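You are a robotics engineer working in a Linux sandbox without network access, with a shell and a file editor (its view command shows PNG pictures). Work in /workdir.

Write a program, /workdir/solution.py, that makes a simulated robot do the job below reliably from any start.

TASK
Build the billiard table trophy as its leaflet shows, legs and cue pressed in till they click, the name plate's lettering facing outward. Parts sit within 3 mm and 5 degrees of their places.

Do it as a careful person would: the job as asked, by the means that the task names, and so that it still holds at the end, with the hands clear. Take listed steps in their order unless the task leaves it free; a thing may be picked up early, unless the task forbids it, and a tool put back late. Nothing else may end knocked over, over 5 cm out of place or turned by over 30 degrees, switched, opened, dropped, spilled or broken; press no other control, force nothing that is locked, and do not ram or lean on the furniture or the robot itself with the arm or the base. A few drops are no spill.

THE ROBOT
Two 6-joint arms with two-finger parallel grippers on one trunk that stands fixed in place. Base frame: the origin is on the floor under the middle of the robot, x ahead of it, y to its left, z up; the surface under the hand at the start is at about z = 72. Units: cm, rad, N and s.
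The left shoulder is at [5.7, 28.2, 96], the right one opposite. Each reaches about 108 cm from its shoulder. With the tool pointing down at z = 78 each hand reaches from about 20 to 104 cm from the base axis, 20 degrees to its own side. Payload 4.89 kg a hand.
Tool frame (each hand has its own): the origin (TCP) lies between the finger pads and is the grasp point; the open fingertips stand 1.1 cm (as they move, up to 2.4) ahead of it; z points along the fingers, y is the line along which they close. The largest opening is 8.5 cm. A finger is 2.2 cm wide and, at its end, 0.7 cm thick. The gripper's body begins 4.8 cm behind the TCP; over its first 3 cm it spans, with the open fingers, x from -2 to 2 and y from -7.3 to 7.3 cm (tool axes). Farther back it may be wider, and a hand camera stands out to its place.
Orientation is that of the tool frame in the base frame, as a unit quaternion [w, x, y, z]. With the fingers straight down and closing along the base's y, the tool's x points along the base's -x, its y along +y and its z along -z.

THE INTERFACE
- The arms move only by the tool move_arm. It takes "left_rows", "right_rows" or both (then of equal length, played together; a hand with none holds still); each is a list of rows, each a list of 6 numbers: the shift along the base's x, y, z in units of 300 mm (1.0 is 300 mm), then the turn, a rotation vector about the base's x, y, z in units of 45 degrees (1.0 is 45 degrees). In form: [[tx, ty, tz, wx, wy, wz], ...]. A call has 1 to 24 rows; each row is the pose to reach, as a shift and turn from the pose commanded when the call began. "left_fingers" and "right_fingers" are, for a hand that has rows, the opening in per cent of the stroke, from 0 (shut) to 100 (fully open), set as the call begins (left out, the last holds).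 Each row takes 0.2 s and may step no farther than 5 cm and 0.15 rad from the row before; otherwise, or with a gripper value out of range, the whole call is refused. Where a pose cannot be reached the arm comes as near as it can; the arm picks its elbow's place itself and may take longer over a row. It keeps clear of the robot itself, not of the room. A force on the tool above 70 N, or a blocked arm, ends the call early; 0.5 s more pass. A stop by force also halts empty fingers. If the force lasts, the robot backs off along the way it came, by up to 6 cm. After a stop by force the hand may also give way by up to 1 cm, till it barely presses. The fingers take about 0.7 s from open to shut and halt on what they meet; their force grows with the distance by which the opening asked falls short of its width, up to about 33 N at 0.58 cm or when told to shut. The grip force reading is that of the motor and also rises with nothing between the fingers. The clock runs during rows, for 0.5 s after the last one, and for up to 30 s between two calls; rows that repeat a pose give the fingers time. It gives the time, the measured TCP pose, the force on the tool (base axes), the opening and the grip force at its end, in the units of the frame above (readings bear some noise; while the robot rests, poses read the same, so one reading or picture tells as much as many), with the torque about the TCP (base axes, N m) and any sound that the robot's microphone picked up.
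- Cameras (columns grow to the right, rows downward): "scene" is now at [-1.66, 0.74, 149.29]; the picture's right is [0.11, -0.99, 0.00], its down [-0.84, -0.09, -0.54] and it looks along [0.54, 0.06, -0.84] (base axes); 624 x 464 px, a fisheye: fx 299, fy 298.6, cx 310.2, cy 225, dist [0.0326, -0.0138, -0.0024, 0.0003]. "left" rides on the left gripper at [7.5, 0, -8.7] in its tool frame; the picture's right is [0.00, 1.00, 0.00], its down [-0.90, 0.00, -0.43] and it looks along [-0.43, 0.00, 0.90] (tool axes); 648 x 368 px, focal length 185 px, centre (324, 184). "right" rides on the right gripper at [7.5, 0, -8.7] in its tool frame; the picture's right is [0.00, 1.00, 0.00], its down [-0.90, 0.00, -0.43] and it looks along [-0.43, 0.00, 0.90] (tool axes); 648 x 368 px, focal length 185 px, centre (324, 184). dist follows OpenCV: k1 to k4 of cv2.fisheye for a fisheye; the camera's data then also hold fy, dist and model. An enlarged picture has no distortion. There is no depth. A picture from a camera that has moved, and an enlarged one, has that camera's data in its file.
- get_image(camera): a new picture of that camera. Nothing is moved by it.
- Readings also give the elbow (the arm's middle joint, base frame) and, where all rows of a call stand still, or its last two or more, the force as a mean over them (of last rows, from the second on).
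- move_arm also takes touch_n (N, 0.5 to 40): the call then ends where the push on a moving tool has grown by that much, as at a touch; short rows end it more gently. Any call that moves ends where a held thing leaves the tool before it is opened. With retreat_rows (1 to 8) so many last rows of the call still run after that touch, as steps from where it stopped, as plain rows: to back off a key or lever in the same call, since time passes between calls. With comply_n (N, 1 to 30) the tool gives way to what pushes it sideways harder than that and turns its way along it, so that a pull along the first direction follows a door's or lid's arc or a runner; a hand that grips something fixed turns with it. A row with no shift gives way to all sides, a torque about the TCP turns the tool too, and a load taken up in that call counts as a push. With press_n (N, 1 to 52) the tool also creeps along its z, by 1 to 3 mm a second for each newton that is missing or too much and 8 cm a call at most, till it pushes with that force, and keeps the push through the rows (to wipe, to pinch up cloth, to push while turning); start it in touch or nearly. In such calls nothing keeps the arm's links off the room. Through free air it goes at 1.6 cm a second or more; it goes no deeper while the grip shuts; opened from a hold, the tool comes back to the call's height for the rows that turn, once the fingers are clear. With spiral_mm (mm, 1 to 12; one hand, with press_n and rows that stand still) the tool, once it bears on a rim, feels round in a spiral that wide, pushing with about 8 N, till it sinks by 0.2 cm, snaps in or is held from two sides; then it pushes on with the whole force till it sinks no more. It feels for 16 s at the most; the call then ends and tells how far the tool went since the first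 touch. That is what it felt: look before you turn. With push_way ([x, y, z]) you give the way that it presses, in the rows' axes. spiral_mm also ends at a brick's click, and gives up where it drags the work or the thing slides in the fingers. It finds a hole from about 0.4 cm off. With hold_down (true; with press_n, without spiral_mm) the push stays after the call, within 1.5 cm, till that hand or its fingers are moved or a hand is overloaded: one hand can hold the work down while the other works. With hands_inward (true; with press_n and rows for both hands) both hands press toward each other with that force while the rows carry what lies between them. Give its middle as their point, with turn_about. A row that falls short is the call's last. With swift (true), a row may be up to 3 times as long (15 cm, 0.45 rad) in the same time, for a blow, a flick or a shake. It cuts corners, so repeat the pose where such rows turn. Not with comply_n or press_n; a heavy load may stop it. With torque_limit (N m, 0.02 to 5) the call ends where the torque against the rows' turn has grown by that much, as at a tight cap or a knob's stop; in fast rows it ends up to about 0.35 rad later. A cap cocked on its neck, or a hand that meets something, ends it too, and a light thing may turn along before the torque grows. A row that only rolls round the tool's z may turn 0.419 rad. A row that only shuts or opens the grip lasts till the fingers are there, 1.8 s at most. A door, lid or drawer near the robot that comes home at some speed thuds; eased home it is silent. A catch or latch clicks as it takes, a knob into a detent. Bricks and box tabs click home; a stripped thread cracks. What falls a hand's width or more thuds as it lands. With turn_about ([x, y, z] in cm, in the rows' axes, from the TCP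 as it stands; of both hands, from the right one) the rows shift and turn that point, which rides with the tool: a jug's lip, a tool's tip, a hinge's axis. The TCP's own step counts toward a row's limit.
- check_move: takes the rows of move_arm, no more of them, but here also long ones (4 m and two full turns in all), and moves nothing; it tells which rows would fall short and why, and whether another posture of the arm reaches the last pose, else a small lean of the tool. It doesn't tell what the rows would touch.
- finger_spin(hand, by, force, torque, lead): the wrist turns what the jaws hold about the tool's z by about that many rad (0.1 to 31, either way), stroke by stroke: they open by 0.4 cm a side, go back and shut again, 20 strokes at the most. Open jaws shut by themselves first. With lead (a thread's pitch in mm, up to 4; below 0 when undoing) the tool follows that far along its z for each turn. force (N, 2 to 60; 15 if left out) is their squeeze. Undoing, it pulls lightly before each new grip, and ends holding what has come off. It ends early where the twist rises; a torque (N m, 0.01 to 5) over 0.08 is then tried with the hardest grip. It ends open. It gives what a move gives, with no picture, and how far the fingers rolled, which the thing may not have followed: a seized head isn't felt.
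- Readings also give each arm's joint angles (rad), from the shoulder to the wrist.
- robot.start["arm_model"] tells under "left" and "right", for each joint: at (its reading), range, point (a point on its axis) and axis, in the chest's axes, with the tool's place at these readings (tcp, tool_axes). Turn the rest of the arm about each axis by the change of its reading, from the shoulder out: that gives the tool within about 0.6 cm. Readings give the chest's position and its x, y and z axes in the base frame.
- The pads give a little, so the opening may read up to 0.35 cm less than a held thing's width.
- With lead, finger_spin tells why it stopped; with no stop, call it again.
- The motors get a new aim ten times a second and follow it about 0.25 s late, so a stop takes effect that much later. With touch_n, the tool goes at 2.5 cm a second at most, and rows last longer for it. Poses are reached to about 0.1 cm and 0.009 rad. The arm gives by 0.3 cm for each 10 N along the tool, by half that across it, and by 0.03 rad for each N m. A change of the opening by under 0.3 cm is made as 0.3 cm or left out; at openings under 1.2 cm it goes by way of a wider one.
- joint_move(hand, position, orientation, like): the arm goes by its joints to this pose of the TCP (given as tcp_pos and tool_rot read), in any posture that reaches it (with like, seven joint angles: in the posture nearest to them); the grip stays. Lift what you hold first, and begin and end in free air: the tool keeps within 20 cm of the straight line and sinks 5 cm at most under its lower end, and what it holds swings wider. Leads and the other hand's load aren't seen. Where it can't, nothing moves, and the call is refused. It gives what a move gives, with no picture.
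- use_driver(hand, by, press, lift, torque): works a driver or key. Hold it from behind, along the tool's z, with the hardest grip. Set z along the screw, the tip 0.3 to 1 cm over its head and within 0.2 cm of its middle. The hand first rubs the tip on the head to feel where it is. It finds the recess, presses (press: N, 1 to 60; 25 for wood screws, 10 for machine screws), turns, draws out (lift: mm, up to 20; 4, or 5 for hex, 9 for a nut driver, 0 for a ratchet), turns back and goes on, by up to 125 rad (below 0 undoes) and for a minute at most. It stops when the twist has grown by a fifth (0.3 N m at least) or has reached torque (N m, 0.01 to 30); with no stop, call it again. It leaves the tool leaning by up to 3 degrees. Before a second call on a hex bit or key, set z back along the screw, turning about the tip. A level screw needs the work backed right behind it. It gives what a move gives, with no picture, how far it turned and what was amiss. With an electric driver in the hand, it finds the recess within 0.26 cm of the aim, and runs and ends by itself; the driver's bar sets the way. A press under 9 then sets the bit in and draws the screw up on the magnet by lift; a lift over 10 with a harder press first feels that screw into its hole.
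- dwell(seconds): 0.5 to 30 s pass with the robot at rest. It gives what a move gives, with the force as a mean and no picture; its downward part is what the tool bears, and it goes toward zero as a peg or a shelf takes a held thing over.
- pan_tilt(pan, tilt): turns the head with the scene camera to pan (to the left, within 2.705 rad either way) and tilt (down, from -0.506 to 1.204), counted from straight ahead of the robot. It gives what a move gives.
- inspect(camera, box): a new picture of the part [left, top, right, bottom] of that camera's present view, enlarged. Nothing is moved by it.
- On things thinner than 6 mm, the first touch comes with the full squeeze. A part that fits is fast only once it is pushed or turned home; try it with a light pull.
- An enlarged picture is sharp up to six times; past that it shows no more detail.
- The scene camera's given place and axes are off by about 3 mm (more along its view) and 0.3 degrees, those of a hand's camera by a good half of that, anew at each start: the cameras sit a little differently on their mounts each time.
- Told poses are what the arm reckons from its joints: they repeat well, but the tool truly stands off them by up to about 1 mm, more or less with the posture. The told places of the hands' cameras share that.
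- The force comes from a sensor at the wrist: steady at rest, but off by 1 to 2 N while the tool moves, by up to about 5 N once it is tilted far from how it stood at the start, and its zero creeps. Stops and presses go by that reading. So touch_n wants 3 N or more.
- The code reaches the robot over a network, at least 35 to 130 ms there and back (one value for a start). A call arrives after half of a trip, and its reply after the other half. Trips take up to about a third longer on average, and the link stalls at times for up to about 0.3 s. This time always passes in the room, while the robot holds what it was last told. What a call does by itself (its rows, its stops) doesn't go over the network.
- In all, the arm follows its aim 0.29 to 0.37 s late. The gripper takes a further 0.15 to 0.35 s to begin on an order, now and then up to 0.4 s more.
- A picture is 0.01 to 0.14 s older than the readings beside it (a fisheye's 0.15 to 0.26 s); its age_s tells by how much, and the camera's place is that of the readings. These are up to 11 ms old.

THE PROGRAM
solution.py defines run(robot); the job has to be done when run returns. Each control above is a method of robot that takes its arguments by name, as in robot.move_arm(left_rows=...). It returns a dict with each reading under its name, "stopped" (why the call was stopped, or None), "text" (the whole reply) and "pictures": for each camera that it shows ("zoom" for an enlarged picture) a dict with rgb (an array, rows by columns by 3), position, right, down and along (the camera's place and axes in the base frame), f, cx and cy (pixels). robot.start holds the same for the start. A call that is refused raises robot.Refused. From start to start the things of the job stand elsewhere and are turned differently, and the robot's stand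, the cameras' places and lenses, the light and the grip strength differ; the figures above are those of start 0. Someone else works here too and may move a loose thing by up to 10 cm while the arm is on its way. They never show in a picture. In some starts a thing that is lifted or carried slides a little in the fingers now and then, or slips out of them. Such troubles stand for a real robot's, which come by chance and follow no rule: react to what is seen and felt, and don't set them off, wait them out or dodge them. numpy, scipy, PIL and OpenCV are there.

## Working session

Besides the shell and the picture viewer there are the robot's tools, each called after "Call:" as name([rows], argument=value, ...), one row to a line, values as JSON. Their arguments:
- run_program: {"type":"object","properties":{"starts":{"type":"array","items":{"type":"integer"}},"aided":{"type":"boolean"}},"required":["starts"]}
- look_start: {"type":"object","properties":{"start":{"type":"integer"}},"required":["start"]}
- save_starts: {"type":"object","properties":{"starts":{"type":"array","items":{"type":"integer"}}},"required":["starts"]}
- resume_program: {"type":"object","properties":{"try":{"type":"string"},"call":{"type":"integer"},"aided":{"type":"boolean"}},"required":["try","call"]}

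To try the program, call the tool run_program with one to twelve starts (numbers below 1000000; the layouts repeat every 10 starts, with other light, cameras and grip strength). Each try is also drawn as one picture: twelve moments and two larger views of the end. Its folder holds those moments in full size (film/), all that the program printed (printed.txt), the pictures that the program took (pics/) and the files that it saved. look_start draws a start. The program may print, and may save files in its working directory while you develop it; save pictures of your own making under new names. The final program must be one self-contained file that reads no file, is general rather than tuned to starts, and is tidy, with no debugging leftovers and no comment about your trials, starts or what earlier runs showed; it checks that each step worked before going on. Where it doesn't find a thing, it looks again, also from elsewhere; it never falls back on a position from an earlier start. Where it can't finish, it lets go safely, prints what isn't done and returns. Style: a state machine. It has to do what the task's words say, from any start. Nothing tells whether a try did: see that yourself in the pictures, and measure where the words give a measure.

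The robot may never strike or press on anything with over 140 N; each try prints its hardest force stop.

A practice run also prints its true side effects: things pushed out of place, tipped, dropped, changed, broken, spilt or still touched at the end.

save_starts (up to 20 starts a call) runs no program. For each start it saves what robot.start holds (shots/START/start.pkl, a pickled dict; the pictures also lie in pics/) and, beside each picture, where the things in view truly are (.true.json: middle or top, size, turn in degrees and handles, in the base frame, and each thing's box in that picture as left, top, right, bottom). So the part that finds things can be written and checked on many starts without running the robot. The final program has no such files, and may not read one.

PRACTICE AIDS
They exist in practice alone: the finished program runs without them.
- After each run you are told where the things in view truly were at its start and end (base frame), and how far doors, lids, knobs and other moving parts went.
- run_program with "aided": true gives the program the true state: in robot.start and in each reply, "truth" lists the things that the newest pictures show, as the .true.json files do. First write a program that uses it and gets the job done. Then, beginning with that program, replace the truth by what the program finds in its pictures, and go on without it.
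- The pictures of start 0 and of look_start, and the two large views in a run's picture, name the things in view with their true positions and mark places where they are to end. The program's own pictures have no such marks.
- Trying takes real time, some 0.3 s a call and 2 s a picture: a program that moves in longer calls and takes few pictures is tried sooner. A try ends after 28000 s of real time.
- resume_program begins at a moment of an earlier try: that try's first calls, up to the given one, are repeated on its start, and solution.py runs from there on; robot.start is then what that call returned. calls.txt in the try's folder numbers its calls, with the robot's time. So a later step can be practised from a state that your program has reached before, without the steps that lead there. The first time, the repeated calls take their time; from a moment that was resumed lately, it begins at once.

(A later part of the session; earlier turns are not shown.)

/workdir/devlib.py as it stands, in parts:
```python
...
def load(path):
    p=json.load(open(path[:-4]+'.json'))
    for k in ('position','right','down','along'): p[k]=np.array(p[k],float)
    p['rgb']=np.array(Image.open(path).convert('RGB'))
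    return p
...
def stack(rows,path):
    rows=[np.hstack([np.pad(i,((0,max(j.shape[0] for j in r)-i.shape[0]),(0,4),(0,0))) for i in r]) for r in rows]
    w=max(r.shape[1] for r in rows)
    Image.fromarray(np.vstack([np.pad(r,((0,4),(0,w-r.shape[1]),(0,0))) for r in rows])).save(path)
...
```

```bash
cd /workdir && cat src/b_shapes.py
```

```text
# ---------------------------------------------------------------------------- solid models

BENCH, BLUE, WOOD, BLACK, BRASS, PALE, RED, GREEN, HOLE = range(9)
BOX, ROUND, SPHERE = range(3)


class Solids:
    """Boxes, cylinders and spheres, kept in arrays for distances and lines of sight."""

    def __init__(self, poses=(), halves=(), kinds=()):
        self.poses = np.reshape(poses, (-1, 4, 4))
        self.halves = np.reshape(halves, (-1, 3))
        self.kinds = np.asarray(kinds, int)

    def __add__(self, other):
        return Solids(np.concatenate([self.poses, other.poses]), np.vstack([self.halves, other.halves]),
                      np.concatenate([self.kinds, other.kinds]))

    def at(self, T):
        return Solids(T @ self.poses, self.halves, self.kinds)

    def only(self, keep):
        return Solids(self.poses[keep], self.halves[keep], self.kinds[keep])

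    def local(self, points):
        return (points[None] - self.poses[:, None, :3, 3]) @ self.poses[:, :3, :3]

    def distances(self, points):
        """Signed distance of each point (columns) from each solid (rows)."""
        q = np.abs(self.local(points))
        turned, ball = self.kinds == ROUND, self.kinds == SPHERE
        q[turned, :, 0], q[turned, :, 1] = np.hypot(q[turned, :, 0], q[turned, :, 1]), -99
        q[ball, :, 0], q[ball, :, 1:] = np.linalg.norm(q[ball], axis=2), -99
        q -= self.halves[:, None]
        inside = np.minimum(np.maximum(np.maximum(q[..., 0], q[..., 1]), q[..., 2]), 0)
        np.maximum(q, 0, out=q)
        return np.sqrt(dot(q, q)) + inside

    def near(self, point, reach):
        return self.only(self.distances(np.array([point]))[:, 0] < reach)

    def hide(self, points, eye, shrink=0.05):
        """Which of the points are hidden from the eye."""
        start = self.local(points)
        ray = self.local(eye[None]) - start + 1e-9
        half = self.halves[:, None] - shrink
        a, b = (-half - start) / ray, (half - start) / ray
        enter, leave = np.minimum(a, b).max(2), np.maximum(a, b).min(2)
        for kind, axes in ((ROUND, 2), (SPHERE, 3)):
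            k = self.kinds == kind
            s, r = start[k, :, :axes], ray[k, :, :axes]
            middle = -dot(s, r) / dot(r, r)
            chord = middle ** 2 - (dot(s, s) - half[k, :, 0] ** 2) / dot(r, r)
            chord = np.sign(chord) * np.sqrt(np.abs(chord))
            enter[k], leave[k] = np.maximum(enter[k], middle - chord), np.minimum(leave[k], middle + chord)
        return (np.maximum(enter, 0) < np.minimum(leave, 1)).any(0)


class Shape:
    """A thing's model: its solids, the edges that a camera can see, and points of its skin.

    A row of `edges` holds a point, the edge's direction, the normals of the two faces that meet
    there and their colour.  A row of `skin` holds a point, its normal and its colour.
    """

    def __init__(self, spacing=0.3):
        self.spacing = spacing
        self.solids = Solids()
        self.edges = np.zeros((0, 13))
        self.skin = np.zeros((0, 7))
        self.cones = []
        self.radius = None

    @staticmethod
    def rows(points, *columns):
        return np.hstack([points] + [np.broadcast_to(c, (len(points), np.shape(c)[-1])) for c in columns])

    def add_edges(self, points, along, normal_a, normal_b, colour):
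        self.edges = np.vstack([self.edges, self.rows(points, along, normal_a, normal_b, [colour])])

    def add_skin(self, points, normal, colour):
        self.skin = np.vstack([self.skin, self.rows(points, normal, [colour])])

    def middles(self, half, step):
        count = max(1, int(round(2 * half / step)))
        return ((np.arange(count) + 0.5) / count * 2 - 1) * half

    def box(self, xs, ys, zs, colour, frame=np.eye(4), solid=True):
        low, high = np.transpose([xs, ys, zs])
        T, half = frame @ pose((low + high) / 2), (high - low) / 2
        axes, middle = T[:3, :3].T, T[:3, 3]
        for i, j, k in ((0, 1, 2), (1, 2, 0), (2, 0, 1)):
            line = middle + self.middles(half[i], self.spacing)[:, None] * axes[i]
            for a in (-1, 1):
                for b in (-1, 1):
                    points = line + a * half[j] * axes[j] + b * half[k] * axes[k]
                    self.add_edges(points, axes[i], a * axes[j], b * axes[k], colour)
            u, v = np.meshgrid(self.middles(half[j], 2 * self.spacing), self.middles(half[k], 2 * self.spacing))
            face = middle + u.reshape(-1, 1) * axes[j] + v.reshape(-1, 1) * axes[k]
            for a in (-1, 1):
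                self.add_skin(face + a * half[i] * axes[i], a * axes[i], colour)
        if solid:
            self.solids += Solids(T, half, [BOX])
        return self

    def ring(self, radius):
        angles = self.middles(np.pi, min(0.55, self.spacing / radius))
        return np.column_stack([np.cos(angles), np.sin(angles), 0 * angles])

    def lathe(self, x, y, profile, colour):
        """A turned body on an upright axis; the profile lists (z, radius) from below."""
        foot = np.array([x, y, 0.0])
        slopes = [(r1 - r0) / (z1 - z0) for (z0, r0), (z1, r1) in zip(profile, profile[1:])]
        for i, (z, r) in enumerate(profile):
            out = self.ring(r)
            below = unit(out - slopes[i - 1] * Z) if i else -Z + 0 * out
            above = unit(out - slopes[i] * Z) if i < len(slopes) else Z + 0 * out
            if above[0, 2] > below[0, 2]:
                self.add_edges(foot + z * Z + r * out, np.cross(Z, out), below, above, colour)
        for (z0, r0), (z1, r1), slope in zip(profile, profile[1:], slopes):
            for z in (z0 + z1) / 2 + self.middles((z1 - z0) / 2, self.spacing):
                r = r0 + slope * (z - z0)
                out = self.ring(r)[::2]
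                self.cones.append((x, y, z, r, slope, colour))
                self.add_skin(foot + z * Z + r * out, unit(out - slope * Z), colour)
            count = int(abs(r1 - r0) / 0.16) + 1
            for share in (np.arange(count) + 0.5) / count:
                r = r0 + (r1 - r0) * share
                self.solids += Solids(pose((x, y, z0 + (z1 - z0) * share)), (r, r, (z1 - z0) / 2 / count), [ROUND])
        return self

    def spot(self, x, y, z, radius, colour, inner=HOLE):
        """A hole or a dot in a face of this colour that looks up."""
        out, middle = self.ring(radius), np.array([x, y, z])
        self.add_edges(middle + radius * out, np.cross(Z, out), Z, Z - 0.01 * out, colour)
        self.skin = self.skin[np.linalg.norm(self.skin[:, :3] - middle, axis=1) > radius + 0.1]
        self.add_skin(middle + radius * 0.3 * out[::3], Z, inner)
        return self

    def slot(self, y, z, half_length, half_width, colour):
        line = np.array([0, y, z]) + self.middles(half_length, self.spacing)[:, None] * X
        for side in (-1, 1):
            self.add_edges(line + side * half_width * Y, X, Z, Z - 0.01 * side * Y, colour)
            self.add_edges(np.array([[side * half_length, y, z]]), Y, Z, Z - 0.01 * side * X, colour)
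        self.skin = self.skin[np.linalg.norm(self.skin[:, None, :3] - line, axis=2).min(1) > half_width + 0.1]
        self.add_skin(line, Z, HOLE)
        return self

    def sphere(self, radius, colour):
        self.radius, self.colour = radius, colour
        self.solids += Solids(np.eye(4), [radius] * 3, [SPHERE])
        for z in self.middles(1, 0.25):
            out = self.ring(1)[::2] * np.sqrt(1 - z * z) + z * Z
            self.add_skin(radius * out, out, colour)
        return self

    def done(self):
        """Drops the edges and skin that lie in seams."""
        point, a, b = self.edges[:, :3], self.edges[:, 6:9], self.edges[:, 9:12]
        boxes = self.solids.only(self.solids.kinds == BOX)
        if len(boxes.kinds):
            seam = [boxes.distances(point + 0.05 * side).min(0) < -0.01 for side in (a - b, b - a, a + b)]
            self.edges = self.edges[~np.any(seam, 0)]
            self.skin = self.skin[boxes.distances(self.skin[:, :3] + 0.05 * self.skin[:, 3:6]).min(0) > 0]
        self.cones = np.reshape(self.cones, (-1, 6))
        self.points = np.vstack([self.skin[:, :3], self.edges[::2, :3]])
        self.low, self.high = self.points.min(0), self.points.max(0)
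        self.middle = (self.low + self.high) / 2
        self.size = np.linalg.norm(self.points - self.middle, axis=1).max()
        return self

    def outline(self, eye):
        """The edges as seen from the eye: rows of point, direction, outward way, colour, weight."""
        if self.radius:
            distance, toward = np.linalg.norm(eye), unit(eye)
            u = unit(np.cross(toward, [0.3, 0.5, 0.1]))
            out = self.ring(2) @ np.array([u, np.cross(toward, u), toward])
            share = self.radius / distance
            points = self.radius * (share * toward + np.sqrt(1 - share ** 2) * out)
            return self.rows(points, np.cross(toward, out), out, [self.colour], [1])
        point, along, a, b, colour = np.split(self.edges, [3, 6, 9, 12], axis=1)
        sight = unit(eye - point)
        face_a, face_b, sharp = dot(a, sight), dot(b, sight), dot(a, b)
        front, back = np.maximum(face_a, face_b), np.minimum(face_a, face_b)
        marking, crease = sharp > 0.9999, back > 0.05
        weight = np.where(marking, front > 0.2, np.where(crease, 0.3 * (sharp < 0.5), front > 0.0))
        outward = np.where(marking[:, None], unit(b - a), a + b)
        found = [self.rows(point, along, outward, colour, weight[:, None])[weight > 0]]
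        x, y, z, r, slope, colour = self.cones.T
        cosine = (r + slope * (eye[2] - z)) / np.hypot(eye[0] - x, eye[1] - y)
        for side in (-1, 1):
            angle = np.arctan2(eye[1] - y, eye[0] - x) + side * np.arccos(np.clip(cosine, -1, 1))
            out = np.column_stack([np.cos(angle), np.sin(angle), 0 * angle])
            points = np.column_stack([x, y, z]) + r[:, None] * out
            rows = self.rows(points, unit(Z + slope[:, None] * out), out, colour[:, None], [1])
            found.append(rows[np.abs(cosine) < 0.98])
        return np.vstack(found)


def pin(top, foot):
    return [(foot, 0.295), (top - 0.15, 0.295), (top, 0.18)]


def both(half):
    return -half, half


def plinth_shape():
    shape = Shape(0.4).box(both(12), both(8.2), (0, PLINTH_TOP), PALE)
    for x, y in LEG_HOLES + [CUE_HOLE]:
        shape.spot(x, y, PLINTH_TOP, 0.6, PALE)
    return shape.slot(SLOT_Y, PLINTH_TOP, 4.05, 0.19, PALE).done()


def holder_shape():
    shape = Shape(0.4).box(both(7.2), both(13.5), (0, HOLDER_TOP), PALE)
    for x, y in HOLDER_LEG_HOLES + HOLDER_BALL_HOLES:
        shape.spot(x, y, HOLDER_TOP, 0.65, PALE)
    return shape.done()


def leg_shape():
    body = [(1.2, 1.07), (1.56, 1.095), (1.92, 0.835), (2.7, 0.915), (3.65, 1.13), (LEG_SHOULDER, 1.14)]
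    shape = Shape(0.2).lathe(0, 0, [(0, 0.455), (0.16, 0.58), (1.2, 0.58)], WOOD).lathe(0, 0, body, WOOD)
    return shape.lathe(0, 0, pin(6.2, LEG_SHOULDER), BRASS).done()


def beam_shape():
    shape = Shape().box(both(8.98), both(0.9), (0, BEAM_TOP), BLACK)
    for side in (-1, 1):
        shape.spot(6.6 * side, 0, BEAM_TOP, 0.36, BLACK).lathe(8.2 * side, 0, pin(3.8, BEAM_TOP), BRASS)
    return shape.lathe(0, 0, pin(2.35, BEAM_TOP), BRASS).done()


def slate_shape(half_width, pin_x, ball_hole):
    shape = Shape().box(both(half_width), both(5.3), (0, 0.9), BLUE).spot(*ball_hole, 0.9, 0.7, BLUE)
    return shape.spot(pin_x, 4.4, 0.9, 0.36, BLUE).spot(pin_x, -4.4, 0.9, 0.36, BLUE).done()


def rail_shape(lower, upper, half_width, cushion, holes, dots):
    """A rail along x with its cushion toward +y."""
    shape = Shape(0.25).box(both(lower), both(half_width), (0, 0.7), WOOD)
    shape.box(both(upper), both(half_width), (0.7, 1.4), WOOD)
    shape.box(both(cushion), (half_width, half_width + 0.4), (0.35, 1.27), BLUE)
    for x in both(holes):
        shape.spot(x, 0, 1.4 if upper > lower else 0.7, 0.36, WOOD)
    for x in dots:
        shape.spot(x, 0, 1.4, 0.12, WOOD, PALE)
    return shape.done()


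PLINTH_TOP, HOLDER_TOP, LEG_SHOULDER, BEAM_TOP = 2.6, 1.8, 5.2, 1.6
LEG_HOLES = [(-6.6, 5.8), (6.6, 5.8), (-6.6, -3.0), (6.6, -3.0)]
CUE_HOLE, SLOT_Y = (10.4, -6.2), -6.4
HOLDER_LEG_HOLES = [(-3, -11), (3, -11), (-3, -5), (3, -5)]
HOLDER_BALL_HOLES = [(-5.2, 1), (0, 1), (5.2, 1)]

SHAPES = {
    'plinth': plinth_shape(),
    'holder': holder_shape(),
    'leg': leg_shape(),
    'beam': beam_shape(),
    'middle slate': slate_shape(2.88, 0, (0, 0)),
    'end slate': slate_shape(2.98, 2.2, (-1.0, -1.4)),
    'short rail': rail_shape(5.29, 3.39, 0.78, 2.99, 4.4, 1.7 * np.arange(-1, 2)),
    'long rail': rail_shape(7.29, 8.99, 0.88, 6.83, 8.2, 1.8 * np.arange(-3, 4)),
    'white ball': Shape().sphere(1.1, PALE).done(),
    'red ball': Shape().sphere(1.1, RED).done(),
    'yellow ball': Shape().sphere(1.1, BRASS).done(),
    'plate': Shape(0.25).box(both(4), both(0.15), (0, 3.8), BRASS).done(),
}
```

```bash
cd /workdir && cat src/c_vision.py && cat devlib.py && cat xlib.py
```

```text
# ---------------------------------------------------------------------------- pictures

class View:
    """A pinhole picture and the pose of its camera (x right, y down, z along the view)."""

    def __init__(self, picture, correction=np.eye(4)):
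        axes = np.column_stack([picture[name] for name in ('right', 'down', 'along')])
        self.told = pose(picture['position'], Rotation.from_matrix(axes).as_rotvec())
        self.camera = self.told @ correction
        self.focal = picture['f']
        self.centre = np.array([picture['cx'], picture['cy']]) - 0.5
        self.image = cv2.GaussianBlur(picture['rgb'].astype(np.float32), (0, 0), 0.8)
        self.size = np.array(self.image.shape[1::-1])
        self.blockers = Solids()

    @property
    def eye(self):
        return self.camera[:3, 3]

    def project(self, points):
        q = (points - self.eye) @ self.camera[:3, :3]
        return self.centre + self.focal * q[..., :2] / np.maximum(q[..., 2:], 0.5)

    def shows(self, pixels, margin=3):
        return np.all((pixels > margin) & (pixels < self.size - 1 - margin), axis=-1)

    def on_level(self, pixel, z):
        ray = self.camera[:3, :3] @ np.append((np.asarray(pixel) - self.centre) / self.focal, 1)
        return self.eye + ray * (z - self.eye[2]) / ray[2]

    def sample(self, image, pixels):
        pixels = pixels.astype(np.float32)
        return cv2.remap(image, pixels[..., 0], pixels[..., 1], cv2.INTER_LINEAR, borderMode=cv2.BORDER_REPLICATE)


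@dataclass
class Fit:
    """A model's fitted pose, the share of its edges found there, and the pose's uncertainty."""
    pose: np.ndarray
    quality: float = 0.0
    seen: float = 0.0
    error: np.ndarray = field(default_factory=lambda: np.full(6, np.inf))
    marks: list = field(default_factory=list)


class EdgeSearch:
    """The edges of a model at one pose, and how sharply the pictures change across each of them."""
    STEP = 0.5
    BIAS = 0.5          # px by which blur moves the sharpest edge toward its dark side

    def __init__(self, shape, T, views, blockers, frame, reach):
        parts = [self.gather(shape, T, view, blockers, frame) for view in views]
        self.views, self.parts = views, parts
        self.rates = np.vstack([p['rates'] for p in parts])
        self.weight = np.concatenate([p['weight'] for p in parts])
        self.whole = max(p['whole'] for p in parts)
        self.count = len(self.weight)
        if self.count:
            self.spread = np.linalg.norm(self.rates * reach, axis=1)
            half = int(np.clip(2.5 * np.percentile(self.spread, 90) + 5, 6, 90) / self.STEP)
            self.offsets = np.arange(-half, half + 1) * self.STEP
            profiles = [self.profiles(view, part) for view, part in zip(views, parts) if len(part['weight'])]
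            self.strength, self.lean = np.concatenate(profiles, axis=1)

    @staticmethod
    def gather(shape, T, view, blockers, frame):
        eye = carry(inv(T), view.eye)
        rows = shape.outline(eye)
        if not shape.radius:
            rows = rows[~shape.solids.hide(rows[:, :3] + 0.12 * unit(eye - rows[:, :3]), eye)]
        whole = rows[:, 10].sum()
        points = carry(T, rows[:, :3])
        keep = view.shows(view.project(points), 5)
        beside = points + 0.1 * unit(rows[:, 6:9]) @ T[:3, :3].T
        keep[keep] = ~(blockers + view.blockers).hide(beside[keep] + 0.05 * unit(view.eye - points[keep]), view.eye, 0)
        rows, points = rows[keep], points[keep]
        pixels = view.project(points)
        along, outward = (view.project(points + 0.01 * rows[:, k:k + 3] @ T[:3, :3].T) - pixels for k in (3, 6))
        normal = unit(along)[:, ::-1] * [1, -1]
        normal *= np.where(dot(normal, outward) < 0, -1, 1)[:, None]
        pull = np.column_stack([dot(normal, view.project(points + 0.01 * axis) - pixels) * 100 for axis in np.eye(3)])
        rates = np.hstack([pull @ frame[:3, :3], np.cross(points - frame[:3, 3], pull) @ frame[:3, :3]])
        return dict(points=points, pixels=pixels, normal=normal, rates=rates, colour=rows[:, 9].astype(int),
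                    weight=rows[:, 10], whole=whole)

    def profiles(self, view, part):
        normal = part['normal'][:, None]
        line = part['pixels'][:, None] + self.offsets[None, :, None] * normal
        across = normal[..., ::-1] * [1, -1]
        colours = sum(view.sample(view.image, line + k * across) for k in (-1.5, 0, 1.5)) / 3
        change, lean = np.zeros((2,) + line.shape[:2])
        change[:, 2:-2] = np.linalg.norm(colours[:, 4:] - colours[:, :-4], axis=2)
        light = colours.sum(2) + 15
        lean[:, 4:-4] = (light[:, :-8] - light[:, 8:]) / (light[:, :-8] + light[:, 8:])
        return change / (change + 18) * view.shows(line, 1), lean

    def scores(self, steps, slack):
        """How well each of these changes of the pose puts the model's edges on those of the pictures."""
        width = max(1, int(round(slack / self.STEP)))
        table = cv2.blur(maximum_filter1d(self.strength, width + 1, axis=1), (width | 1, 1))
        index = np.rint(steps @ self.rates.T / self.STEP).astype(int) + len(self.offsets) // 2
        return table[np.arange(self.count), np.clip(index, 0, len(self.offsets) - 1)] @ self.weight

    def best_step(self, reach, rng):
        """A search by chance over the changes of pose, narrowed round the best ones."""
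        centres, width = np.zeros((1, 6)), 1.0
        spread = np.median(self.spread)
        while True:
            count = 2500 if width == 1 else 800
            steps = np.vstack([centres, centres[rng.integers(len(centres), size=count)]
                               + rng.normal(size=(count, 6)) * reach * width])
            score = self.scores(steps, 0.35 * width * spread) / self.weight.sum()
            score -= 0.004 * np.sum((steps / reach) ** 2, axis=1)
            centres = steps[np.argsort(-score)[:12]]
            if width * spread < 1.5:
                return centres[0]
            width *= 0.45

    def nearest(self, step, window):
        """For each edge, the offset and strength of the best mark near where this step puts it."""
        s, rows = self.strength, np.arange(self.count)
        peak = np.zeros(s.shape, bool)
        peak[:, 1:-1] = (s[:, 1:-1] >= s[:, :-2]) & (s[:, 1:-1] > s[:, 2:])
        merit = peak * s * np.exp(-0.5 * ((self.offsets - (self.rates @ step)[:, None]) / window) ** 2)
        k = np.clip(merit.argmax(1), 1, s.shape[1] - 2)
        left, middle, right = s[rows, k - 1], s[rows, k], s[rows, k + 1]
        fine = np.clip((left - right) / np.minimum(2 * (left - 2 * middle + right), -1e-9), -0.5, 0.5)
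        return self.offsets[k] + fine * self.STEP - self.BIAS * self.lean[rows, k], middle * (merit.max(1) > 0)


def fit_shape(shape, guess, views, sigma, blockers=Solids(), frame=None, rounds=3):
    """Fits a model to the pictures, starting from a guess.

    sigma tells how far off the guess may be, along and about the axes of frame.
    """
    if frame is None:
        frame = pose(carry(guess, shape.middle))
    sigma = np.maximum(sigma, 1e-5)
    rng = np.random.default_rng(0)
    total = np.zeros(6)

    def moved(change):
        return frame @ pose(change[:3], change[3:]) @ inv(frame) @ guess

    for turn in range(rounds):
        reach = sigma * (1, 0.25, 0.0)[min(turn, 2)] + 1e-6
        edges = EdgeSearch(shape, moved(total), views, blockers, frame @ pose(total[:3]), reach)
        if edges.count < 8:
            return Fit(guess)
        step = edges.best_step(reach, rng) if turn < 2 else np.zeros(6)
        for window in (3.0, 2.0, 1.5, 1.2):
            offsets, strength = edges.nearest(step, window)
            for _ in range(2):
                miss = offsets - edges.rates @ step
                weight = edges.weight * np.clip(strength / 0.6, 0, 1) ** 2 / (1 + (2 * miss / window) ** 2) ** 2
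                trust = weight / (0.5 ** 2 * max(1, weight.sum() / 60))
                normal = (edges.rates.T * trust) @ edges.rates + np.diag(sigma ** -2)
                step = np.linalg.solve(normal, edges.rates.T @ (trust * offsets) - total / sigma ** 2)
        total += step
    found = np.clip((strength - 0.2) / 0.25, 0, 1) * np.exp(-0.5 * (miss / 1.3) ** 2)
    marks, first = [], 0
    for part in edges.parts:
        rows = slice(first, first + len(part['weight']))
        marks.append((carry(inv(moved(total - step)), part['points']), part['pixels'] + offsets[rows, None] * part['normal'],
                      part['normal'], weight[rows]))
        first = rows.stop
    seen = min(1.0, edges.weight.sum() / edges.whole)
    return Fit(moved(total), found @ edges.weight / edges.weight.sum(), seen, np.sqrt(np.diag(np.linalg.inv(normal))), marks)


import json, glob, numpy as np, cv2
from PIL import Image
def load(path):
    p=json.load(open(path[:-4]+'.json'))
    for k in ('position','right','down','along'): p[k]=np.array(p[k],float)
    p['rgb']=np.array(Image.open(path).convert('RGB'))
    return p
def proj(p,X):
    d=np.asarray(X,float)-p['position']
    z=d@p['along']
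    return np.stack([p['cx']+p['f']*(d@p['right'])/z, p['cy']+p['f']*(d@p['down'])/z],-1)
def back(p,uv,z):
    uv=np.asarray(uv,float)
    r=p['along']+((uv[...,0:1]-p['cx'])/p['f'])*p['right']+((uv[...,1:2]-p['cy'])/p['f'])*p['down']
    t=(z-p['position'][2])/r[...,2:3]
    return p['position']+t*r
def ortho(pics,x0,x1,y0,y1,z,s):
    xs=np.arange(x1,x0,-1/s); ys=np.arange(y1,y0,-1/s)
    X=np.stack(list(np.meshgrid(xs,ys,indexing='ij'))+[np.full((len(xs),len(ys)),z)],-1)
    out=np.zeros(X.shape,np.uint8)
    for p in pics:
        uv=proj(p,X).astype(np.float32); h,w=p['rgb'].shape[:2]
        m=(uv[...,0]>0)&(uv[...,0]<w-1)&(uv[...,1]>0)&(uv[...,1]<h-1)
        im=cv2.remap(p['rgb'],uv[...,0],uv[...,1],cv2.INTER_LINEAR)
        out[m]=im[m]
    return out
def plane(p,o,u,v,ur,vr,s,grid=1):
    """picture of the plane o+a*u+b*v, a in ur (to the right), b in vr (up), with tick marks"""
    a=np.arange(ur[0],ur[1],1/s); b=np.arange(vr[1],vr[0],-1/s)
    X=np.array(o,float)+a[None,:,None]*np.array(u,float)+b[:,None,None]*np.array(v,float)
    uv=proj(p,X).astype(np.float32)
    im=cv2.remap(p['rgb'],uv[...,0],uv[...,1],cv2.INTER_CUBIC)
    im=(255*(im/255.)**0.7).astype(np.uint8)
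    ov=im.copy()
    for k in np.arange(np.ceil(ur[0]),ur[1],grid):
        c=int(round((k-ur[0])*s)); ov[:,min(c,ov.shape[1]-1)]=(0,255,0); cv2.putText(im,'%g'%k,(c+2,10),0,0.35,(0,0,255),1)
    for k in np.arange(np.ceil(vr[0]),vr[1],grid):
        r=int(round((vr[1]-k)*s)); ov[min(r,ov.shape[0]-1),:]=(0,255,0); cv2.putText(im,'%g'%k,(0,r-2),0,0.35,(0,0,255),1)
    return cv2.addWeighted(im,0.7,ov,0.3,0)
def uvec(a): return np.array([np.cos(np.radians(a)),np.sin(np.radians(a)),0])
def stack(rows,path):
    rows=[np.hstack([np.pad(i,((0,max(j.shape[0] for j in r)-i.shape[0]),(0,4),(0,0))) for i in r]) for r in rows]
    w=max(r.shape[1] for r in rows)
    Image.fromarray(np.vstack([np.pad(r,((0,4),(0,w-r.shape[1]),(0,0))) for r in rows])).save(path)
def core(*names):
    import types,sys
    m=types.ModuleType('core'); sys.modules['core']=m
    src=''.join(open(f).read() for f in sorted(glob.glob('/workdir/src/*.py')))
    open('/tmp/core_all.py','w').write(src)
    exec(compile(src,'/tmp/core_all.py','exec'),m.__dict__)
    return m
def overlay(C,view,items,scale=2,crop=None,gamma=0.7):
    """items: list of (shape, pose[, blockers])"""
    im=(255*(np.clip(view.image,0,255)/255.)**gamma).astype(np.uint8)
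    im=cv2.resize(im,None,fx=scale,fy=scale,interpolation=cv2.INTER_CUBIC); allp=[]
    for it in items:
        p=C.EdgeSearch.gather(it[0],it[1],view,it[2] if len(it)>2 else C.Solids(),np.eye(4))
        for (u,v),w in zip(p['pixels'],p['weight']):
            cv2.circle(im,(int(round(((u+.5)*scale-.5)*8)),int(round(((v+.5)*scale-.5)*8))),8,(0,255,0) if w>.5 else (255,0,255),-1,cv2.LINE_AA,3)
        allp.append(p['pixels'])
    if crop is not None and len(np.vstack(allp)):
        P=np.vstack(allp)*scale; l,t=np.maximum(P.min(0)-crop,0).astype(int); r,b=(P.max(0)+crop).astype(int); im=im[t:b,l:r]
    return im
def pstr(C,T): return '(%.2f %.2f %.2f | %s)'%(*T[:3,3],' '.join('%.2f'%a for a in C.Rotation.from_matrix(T[:3,:3]).as_euler('xyz',degrees=True)))
def truth(s):
    T={}
    for c in ['scene','left','right']:
        for t in json.load(open(f'/workdir/shots/{s}/pics/000_{c}.true.json'))['things']: T[(t['name'],tuple(t['centre']))]=t
    return list(T.values())
def true_pose(C,t):
    n=t['name']; x,y,z=t['centre']; a=np.radians(t['yaw'])
    if 'plinth' in n: return 'plinth',C.flat(x,y,z-1.3,a)
    if 'beam' in n: return 'beam',C.flat(x,y,z-1.9,a)
    if 'slate' in n: return n,C.flat(x,y,z-.42,a)
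    if 'long' in n: return 'long rail',C.flat(x,y,z-.7,a+np.pi)@C.pose((0,-.2,0))
    if 'short' in n: return 'short rail',C.flat(x,y,z-.7,a+np.pi/2)@C.pose((0,-.2,0))
    if 'ball' in n: return n.split()[0]+' ball',C.flat(x,y,z)
    if 'plate' in n: return 'plate',C.flat(x,y,z-1.9,a)
    if 'leg' in n: return 'leg',C.flat(x,y,z,a)@C.pose(turn=(np.radians(t['tilt']),0,0))@C.pose((0,0,-3.1))
import numpy as np
from scipy.spatial.transform import Rotation as Rot
DOWN = np.array([[-1.,0,0],[0,1,0],[0,0,-1]])
def rz(a): return Rot.from_rotvec([0,0,np.radians(a)]).as_matrix()
def ry(a): return Rot.from_rotvec([0,np.radians(a),0]).as_matrix()
def rx(a): return Rot.from_rotvec([np.radians(a),0,0]).as_matrix()
class X:
    def __init__(s, robot):
        s.robot=robot; s.r=robot.start
    def pose(s,h):
        q=s.r[h+'_tool_rot']; return np.array(s.r[h+'_tcp_pos']), Rot.from_quat([q[1],q[2],q[3],q[0]]).as_matrix()
    def go(s,h,p,R=None,step=3.5,hold=1,**kw):
        while True:
            p0,R0=s.pose(h)
            if R is None: R=R0
            d=np.array(p,float)-p0; w=Rot.from_matrix(R@R0.T).as_rotvec()
            n=max(1,int(np.ceil(max(np.linalg.norm(d)/step,np.linalg.norm(w)/0.12))))
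            m=min(n,24-hold)
            rows=[list(d*(i+1)/n/30)+list(w*(i+1)/n/(np.pi/4)) for i in range(m)]
            rows+= [rows[-1]]*hold
            s.r=s.robot.move_arm(**{h+'_rows':rows},**kw)
            if m==n or s.r['stopped']: break
        return s.r
    def grip(s,h,pc):
        s.r=s.robot.move_arm(**{h+'_rows':[[0]*6],h+'_fingers':pc}); return s.r
    def zoom(s,h,P,size):
        p,R=s.pose(h)
        q=R.T@(np.array(P,float)-p)-np.array([7.5,0,-8.7])
        z=q@[-.43,0,.903]; u=324+185*q[1]/z; v=184+185*(q@[-.903,0,-.43])/z
        l=int(np.clip(u-size/2,0,648-size)); t=int(np.clip(v-size/2,0,368-size))
        return s.robot.inspect(camera=h,box=[l,t,l+size,t+size])
    def show(s,h,tag=''):
        r=s.r; print(tag,r['time_s'],r[h+'_tcp_pos'],r[h+'_tool_rot'],'F',r[h+'_ft_force'],'T',r[h+'_torque'],'w',r[h+'_gripper_width'],r[h+'_grasp_force'],r['stopped'],{k:v for k,v in r.items() if k not in('text','pictures','truth','stopped','time_s') and not k.startswith(('left','right','chest','head'))})
```

View /workdir/start0/pics/000_scene.png

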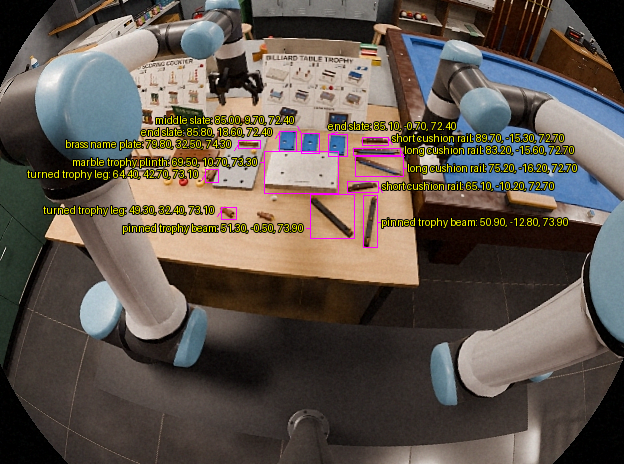

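```bash
cd /workdir && ls v runs runs/* | head -120; cat exp.py; python3 -c "
import pickle,pprint
s=pickle.load(open('shots/0/start.pkl','rb'))
print(s.keys())
pprint.pprint(s['arm_model'],width=200)
"; cat shots/0/pics/000_scene.true.json | head -c 1500
```

```text
runs:
002_start1
003_start0
004_start1
005_start0
005_start1
005_start2
005_start3
005_start4
005_start5
005_start6
005_start7
005_start8
005_start9
006_start9
007_start9

runs/002_start1:
pics

runs/003_start0:
calls.txt
film
film.png
pics
printed.txt
solution.py
z00.png
z01.png
z02.png
z03.png
z04.png
z05.png
z06.png
z07.png
z08.png
z09.png
z10.png
z11.png
z12.png

runs/004_start1:
calls.txt
film
film.png
pics
printed.txt
solution.py
z00.png
z01.png
z02.png

runs/005_start0:
calls.txt
film
film.png
pics
printed.txt
solution.py

runs/005_start1:
calls.txt
film
film.png
pics
printed.txt
solution.py

runs/005_start2:
calls.txt
film
film.png
pics
printed.txt
solution.py

runs/005_start3:
calls.txt
film
film.png
pics
printed.txt
solution.py

runs/005_start4:
calls.txt
film
film.png
pics
printed.txt
solution.py

runs/005_start5:
calls.txt
film
film.png
pics
printed.txt
solution.py

runs/005_start6:
calls.txt
film
film.png
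pics
printed.txt
solution.py

runs/005_start7:
calls.txt
film
film.png
pics
printed.txt
solution.py

runs/005_start8:
calls.txt
film
film.png
def run(robot):
    x=X(robot)
    x.go('left',[55,25,100],DOWN)
    x.go('right',[52,-15,92],DOWN)
    # left camera looks level toward -y
    Rl=rx(-64.5)@rz(-90)@DOWN
    Rl=rx(-(90-25.5))@rz(-90)@DOWN
    x.go('left',[52,25,100],rz(-90)@DOWN)
    x.go('left',[52,14,101],Rl); x.show('left')
    for yaw in (0,90):
        x.go('right',[52,-15,92],rz(yaw)@DOWN); x.show('right')
        for pc in ((100,0) if yaw==0 else (100,70,30,0)):
            x.grip('right',pc); x.show('right',pc)
            robot.inspect(camera='left',box=[324-150,184-85-10,324+150,184+85-10])
            if pc in (0,): robot.get_image(camera='left'); robot.get_image(camera='right')
    x.go('left',[52,35,100],DOWN)
    x.go('right',[48,-15,80],DOWN)
    print('small moves')
    for d in ([0.02,0,0],[0.02,0,0],[0.05,0,0],[0,0.05,0],[0,-0.05,0],[0,0,0.1],[0,0,0],[0,0,0],[1,0,0],[-1,0,0]):
        x.r=robot.move_arm(right_rows=[[v/30 for v in d]+[0,0,0]]); x.show('right',d)
    x.r=robot.move_arm(right_rows=[[0,0,0,0,0,0.3/45]]); x.show('right','yaw.3')
    x.r=robot.dwell(seconds=1); x.show('right','dwell')
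    for pc in (0,25,70,100):
        x.grip('right',pc)
        x.go('right',[48,-15,75.5],DOWN)
        x.r=robot.move_arm(right_rows=[[0,0,-0.15*(i+1)/30,0,0,0] for i in range(22)],touch_n=4); x.show('right','touch %d'%pc); 
        x.r=robot.move_arm(right_rows=[[0]*6]*2); x.show('right','still')
        x.r=robot.move_arm(right_rows=[[0,0,-0.1/30,0,0,0]]*3); x.show('right','deeper')
        x.r=robot.move_arm(right_rows=[[0,0,2/30,0,0,0]]*2); x.show('right','up')
    print(x.r['text'])
    print(robot.check_move(right_rows=[[2,0,0,0,0,0]])['text'])
dict_keys(['stopped', 'text', 'time_s', 'left_tcp_pos', 'left_tool_rot', 'left_ft_force', 'left_torque', 'left_gripper_width', 'left_grasp_force', 'left_joint angles', 'left_elbow', 'right_tcp_pos', 'right_tool_rot', 'right_ft_force', 'right_torque', 'right_gripper_width', 'right_grasp_force', 'right_joint angles', 'right_elbow', 'chest position', 'chest axes', 'head pan, tilt', 'pictures', 'arm_model'])
{'left': {'at': [0.01868, 0.29042, 0.0, 1.50866, 1.79961, 1.5708, 0.0178],
          'axis': [[0.0, 0.0, -1.0], [0.0186, 0.9998, 0.0], [0.0, 0.0, 0.0], [0.0186, 0.9998, 0.0], [-0.0186, -0.9998, 0.0], [0.9998, -0.0186, 0.0005], [-0.0005, 0.0, 1.0]],
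          'point': [[6.0, 42.0, 0.0], [5.74, 28.2, 0.0], [5.74, 28.2, 0.0], [18.16, 41.07, 40.72], [56.33, 40.36, 31.85], [56.1, 27.66, 31.85], [66.1, 27.48, 21.85]],
          'range': [[-2.96706, 2.96706], [-1.65806, 1.95477], [0.0, 0.0], [0.03491, 2.86234], [-1.15192, 4.76475], [-2.96706, 2.96706], [-3.05433, 3.05433]],
          'slides': [False, False, False, False, False, False, False],
          'tcp': [66.1, 27.48, 7.65],
          'tool_axes': [[-1.0, 0.0008, -0.0005], [0.0008, 1.0, 0.0], [0.0005, 0.0, -1.0]]},
 'right': {'at': [0.14347, 0.02723, 0.0, 1.88914, 1.91742, 1.57132, 0.14347],
           'axis': [[0.0, 0.0, 1.0], [-0.1429, 0.9897, 0.0], [0.0, 0.0, 0.0], [-0.1429, 0.9897, 0.0], [0.1429, -0.9897, 0.0], [-0.9897, -0.1429, -0.0011], [0.0011, -0.0003, -1.0]],
           'point': [[6.0, -42.0, 0.0], [4.03, -28.34, 0.0], [4.03, -28.34, 0.0], [7.04, -41.14, 42.48], [43.55, -35.87, 29.21], [41.73, -23.3, 29.21], [51.64, -21.88, 19.22]],
           'range': [[-2.96706, 2.96706], [-1.65806, 1.95477], [0.0, 0.0], [0.03491, 2.86234], [-1.15192, 4.76475], [-2.96706, 2.96706], [-3.05433, 3.05433]],
           'slides': [False, False, False, False, False, False, False],
           'tcp': [51.66, -21.88, 5.01],
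           'tool_axes': [[-1.0, 0.0001, -0.0011], [0.0001, 1.0, -0.0003], [0.0011, -0.0003, -1.0]]}}
{"time_s": 0.0, "things": [{"name": "marble trophy plinth", "centre": [69.5, 10.7, 73.3], "size": [24.0, 16.4, 2.6], "yaw": -89.0, "tilt": 0, "foot_top_z": [72.0, 74.6], "box": [264, 151, 338, 193]}, {"name": "pinned trophy beam", "centre": [50.9, -12.8, 73.9], "size": [18.0, 1.8, 3.8], "yaw": 172.0, "tilt": 0, "foot_top_z": [72.0, 75.8], "box": [363, 195, 377, 247]}, {"name": "end slate", "centre": [85.8, 18.6, 72.4], "size": [6.0, 10.6, 0.9], "yaw": -85.0, "tilt": 0, "foot_top_z": [72.0, 72.9], "box": [279, 131, 296, 151]}, {"name": "short cushion rail", "centre": [89.7, -15.3, 72.7], "size": [2.0, 10.6, 1.4], "yaw": -171.0, "tilt": 0, "foot_top_z": [72.0, 73.4], "box": [362, 137, 388, 145]}, {"name": "long cushion rail", "centre": [83.2, -15.6, 72.7], "size": [18.0, 2.2, 1.4], "yaw": -84.0, "tilt": 0, "foot_top_z": [72.0, 73.4], "box": [353, 148, 400, 155]}, {"name": "pinned trophy beam", "centre": [51.3, -0.5, 73.9], "size": [18.0, 1.8, 3.8], "yaw": 47.0, "tilt": 0, "foot_top_z": [72.0, 75.8], "box": [310, 194, 354, 238]}, {"name": "end slate", "centre": [85.1, -0.7, 72.4], "size": [6.0, 10.6, 0.9], "yaw": -91.0, "tilt": 0, "foot_top_z": [72.0, 72.9], "box": [328, 134, 347, 156]}, {"name": "short cushion rail", "centre": [65.1, -10.2, 72.7], "size": [2.0, 10.6, 1.4], "yaw": -162.0, "tilt": 0, "foot_top_z": [72.0, 73.4], "box": [347, 181, 378, 192]}, {"name": "long cushion rail", "centre": [75.2, -16.2, 72.7], "size": [18.0, 2.2, 1.4], "yaw": -108.0, "tilt": 0, "foot_top_z
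```

```bash
cd /workdir && ls v | head -80; cat montage.py; python3 -c "
from PIL import Image
print(Image.open('v/o0.png').size)"; ls runs/005_start0/pics; python3 montage.py /tmp/m.png 2 0.75 v/o0.png v/o2.png v/o5.png v/o8.png
```

```text
a.png
b.png
c.png
o0.png
o1.png
o2.png
o3.png
o4.png
o5.png
o6.png
o7.png
o8.png
o9.png
import sys
from PIL import Image, ImageDraw
def montage(out, files, cols=2, scale=1.0):
    ims=[Image.open(f).convert('RGB') for f in files]
    if scale!=1: ims=[i.resize((int(i.width*scale),int(i.height*scale)),Image.LANCZOS) for i in ims]
    w=max(i.width for i in ims); h=max(i.height for i in ims)
    rows=(len(ims)+cols-1)//cols
    M=Image.new('RGB',(w*cols,h*rows))
    d=ImageDraw.Draw(M)
    for k,i in enumerate(ims):
        M.paste(i,((k%cols)*w,(k//cols)*h)); d.text(((k%cols)*w+3,(k//cols)*h+3),'/'.join(files[k].split('/')[-3:]),fill=(0,255,0))
    M.save(out)
if __name__=='__main__':
    montage(sys.argv[1],sys.argv[4:],int(sys.argv[2]),float(sys.argv[3]))
(900, 702)
000_left.json
000_left.png
000_right.json
000_right.png
000_scene.json
000_scene.png
004_scene.json
004_scene.png
005_zoom.json
005_zoom.png
006_zoom.json
006_zoom.png
007_zoom.json
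007_zoom.png
008_zoom.json
008_zoom.png
009_zoom.json
009_zoom.png
010_zoom.json
010_zoom.png
011_zoom.json
011_zoom.png
```

View /tmp/m.png

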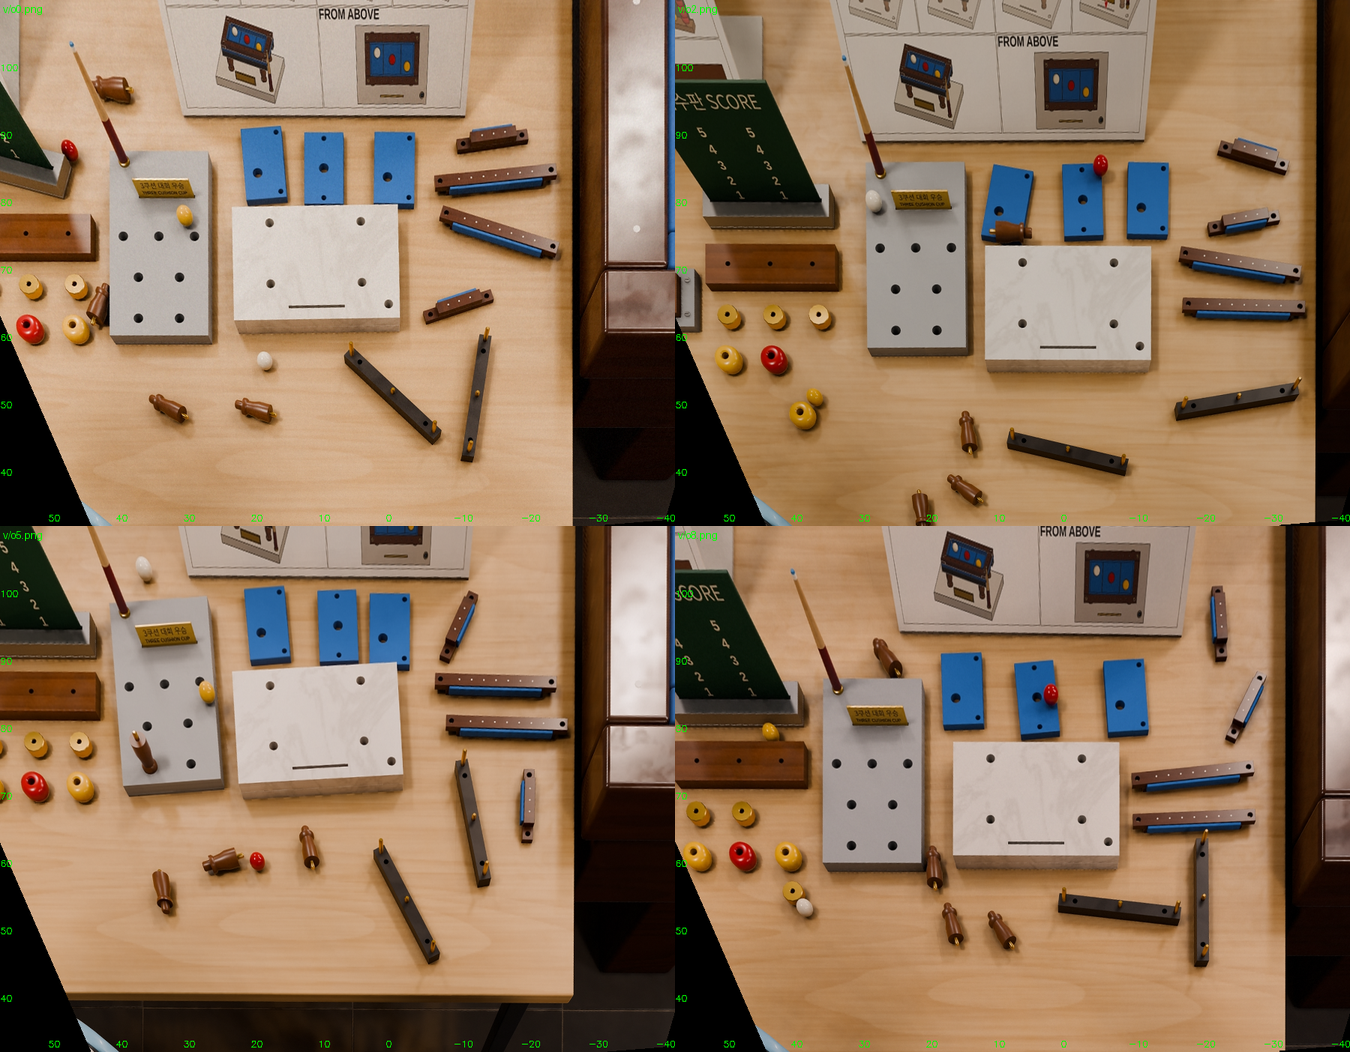

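```bash
cd /workdir && cat runs/005_start0/calls.txt | cut -c1-150; python3 -c "
from devlib import *
ims=[cv2.resize(load(f'runs/005_start{s}/pics/004_scene.png')['rgb'][20:400,60:560],None,fx=1.4,fy=1.4,interpolation=cv2.INTER_CUBIC) for s in (2,5,7,9)]
for im in ims:
    for x in (140,490): cv2.line(im,(int((x-60)*1.4),0),(int((x-60)*1.4),600),(0,255,0))
    for y in (130,365): cv2.line(im,(0,int((y-20)*1.4)),(800,int((y-20)*1.4)),(0,255,0))
stack([ims[:2],ims[2:]],'/tmp/m.png')
"; cat shapefit.py
```

```text
1 3.9 s move_arm
2 5.2 s pan_tilt
3 5.3 s get_image
4 5.5 s inspect
5 5.7 s inspect
6 5.8 s inspect
7 6.0 s inspect
8 6.1 s inspect
9 6.2 s inspect
10 6.4 s inspect
from devlib import *
from scipy.optimize import least_squares
from scipy.spatial import cKDTree
def shapefit(C,build,params,cases,sig,iters=3,psig=0.15):
    """cases: list of [views, pose, blockers]; every case has its own pose"""
    names=list(params); x0=np.array([params[n] for n in names],float); x=x0.copy()
    for it in range(iters):
        sh=build(**dict(zip(names,x))); data=[]; q=[]
        for c in cases:
            f=C.fit_shape(sh,c[1],c[0],sig,c[2] if len(c)>2 else C.Solids()); data.append((c,f)); q.append(f.quality)
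        def res(sh,c,f,T):
            out=[]
            for v,(P,px,n,w) in zip(c[0],f.marks):
                g=C.EdgeSearch.gather(sh,T,v,c[2] if len(c)>2 else C.Solids(),np.eye(4))
                Q=C.carry(C.inv(T),g['points'])
                j=cKDTree(np.hstack([Q,g['normal']*.4])).query(np.hstack([P,n*.4]))[1]
                out.append(C.dot(px-g['pixels'][j],g['normal'][j])*np.sqrt(w))
            return np.concatenate(out)
        H=np.diag(np.full(len(x),psig**-2)); gv=-(x-x0)/psig**2
        shs=[(build(**dict(zip(names,x+0.01*e))),build(**dict(zip(names,x-0.01*e)))) for e in np.eye(len(x))]
        for c,f in data:
            r=res(sh,c,f,f.pose); fr=C.pose(C.carry(f.pose,sh.middle))
            Jx=np.array([np.clip(res(a,c,f,f.pose)-res(b,c,f,f.pose),-2,2)/0.02 for a,b in shs]).T
            Jp=np.array([(res(sh,c,f,fr@C.pose(e[:3]*1e-3,e[3:]*1e-3)@C.inv(fr)@f.pose)-r)/1e-3 for e in np.eye(6)]).T
            Jp=np.clip(Jp,-3000,3000)
            A=np.linalg.inv(Jp.T@Jp+np.diag(np.maximum(sig,1e-5)**-2.))
            H+=Jx.T@Jx-Jx.T@Jp@A@Jp.T@Jx; gv-=Jx.T@r-Jx.T@Jp@A@Jp.T@r
        x=x+np.linalg.solve(H,gv)
    sd=np.sqrt(np.diag(np.linalg.inv(H)))
    print('q %.3f'%np.mean(q),' '.join('%s=%.3f(%.0f)'%(n,v,1000*s) for n,v,s in zip(names,x,sd)))
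    print('  z',np.round([f.pose[2,3] for c,f in data],2))
    return dict(zip(names,x))Traceback (most recent call last):
  File "<string>", line 3, in <module>
    ims=[cv2.resize(load(f'runs/005_start{s}/pics/004_scene.png')['rgb'][20:400,60:560],None,fx=1.4,fy=1.4,interpolation=cv2.INTER_CUBIC) for s in (2,5,7,9)]
                    ~~~~^^^^^^^^^^^^^^^^^^^^^^^^^^^^^^^^^^^^^^^^^
  File "/workdir/devlib.py", line 4, in load
    p=json.load(open(path[:-4]+'.json'))
                ~~~~^^^^^^^^^^^^^^^^^^^
FileNotFoundError: [Errno 2] No such file or directory: 'runs/005_start2/pics/004_scene.json'
```

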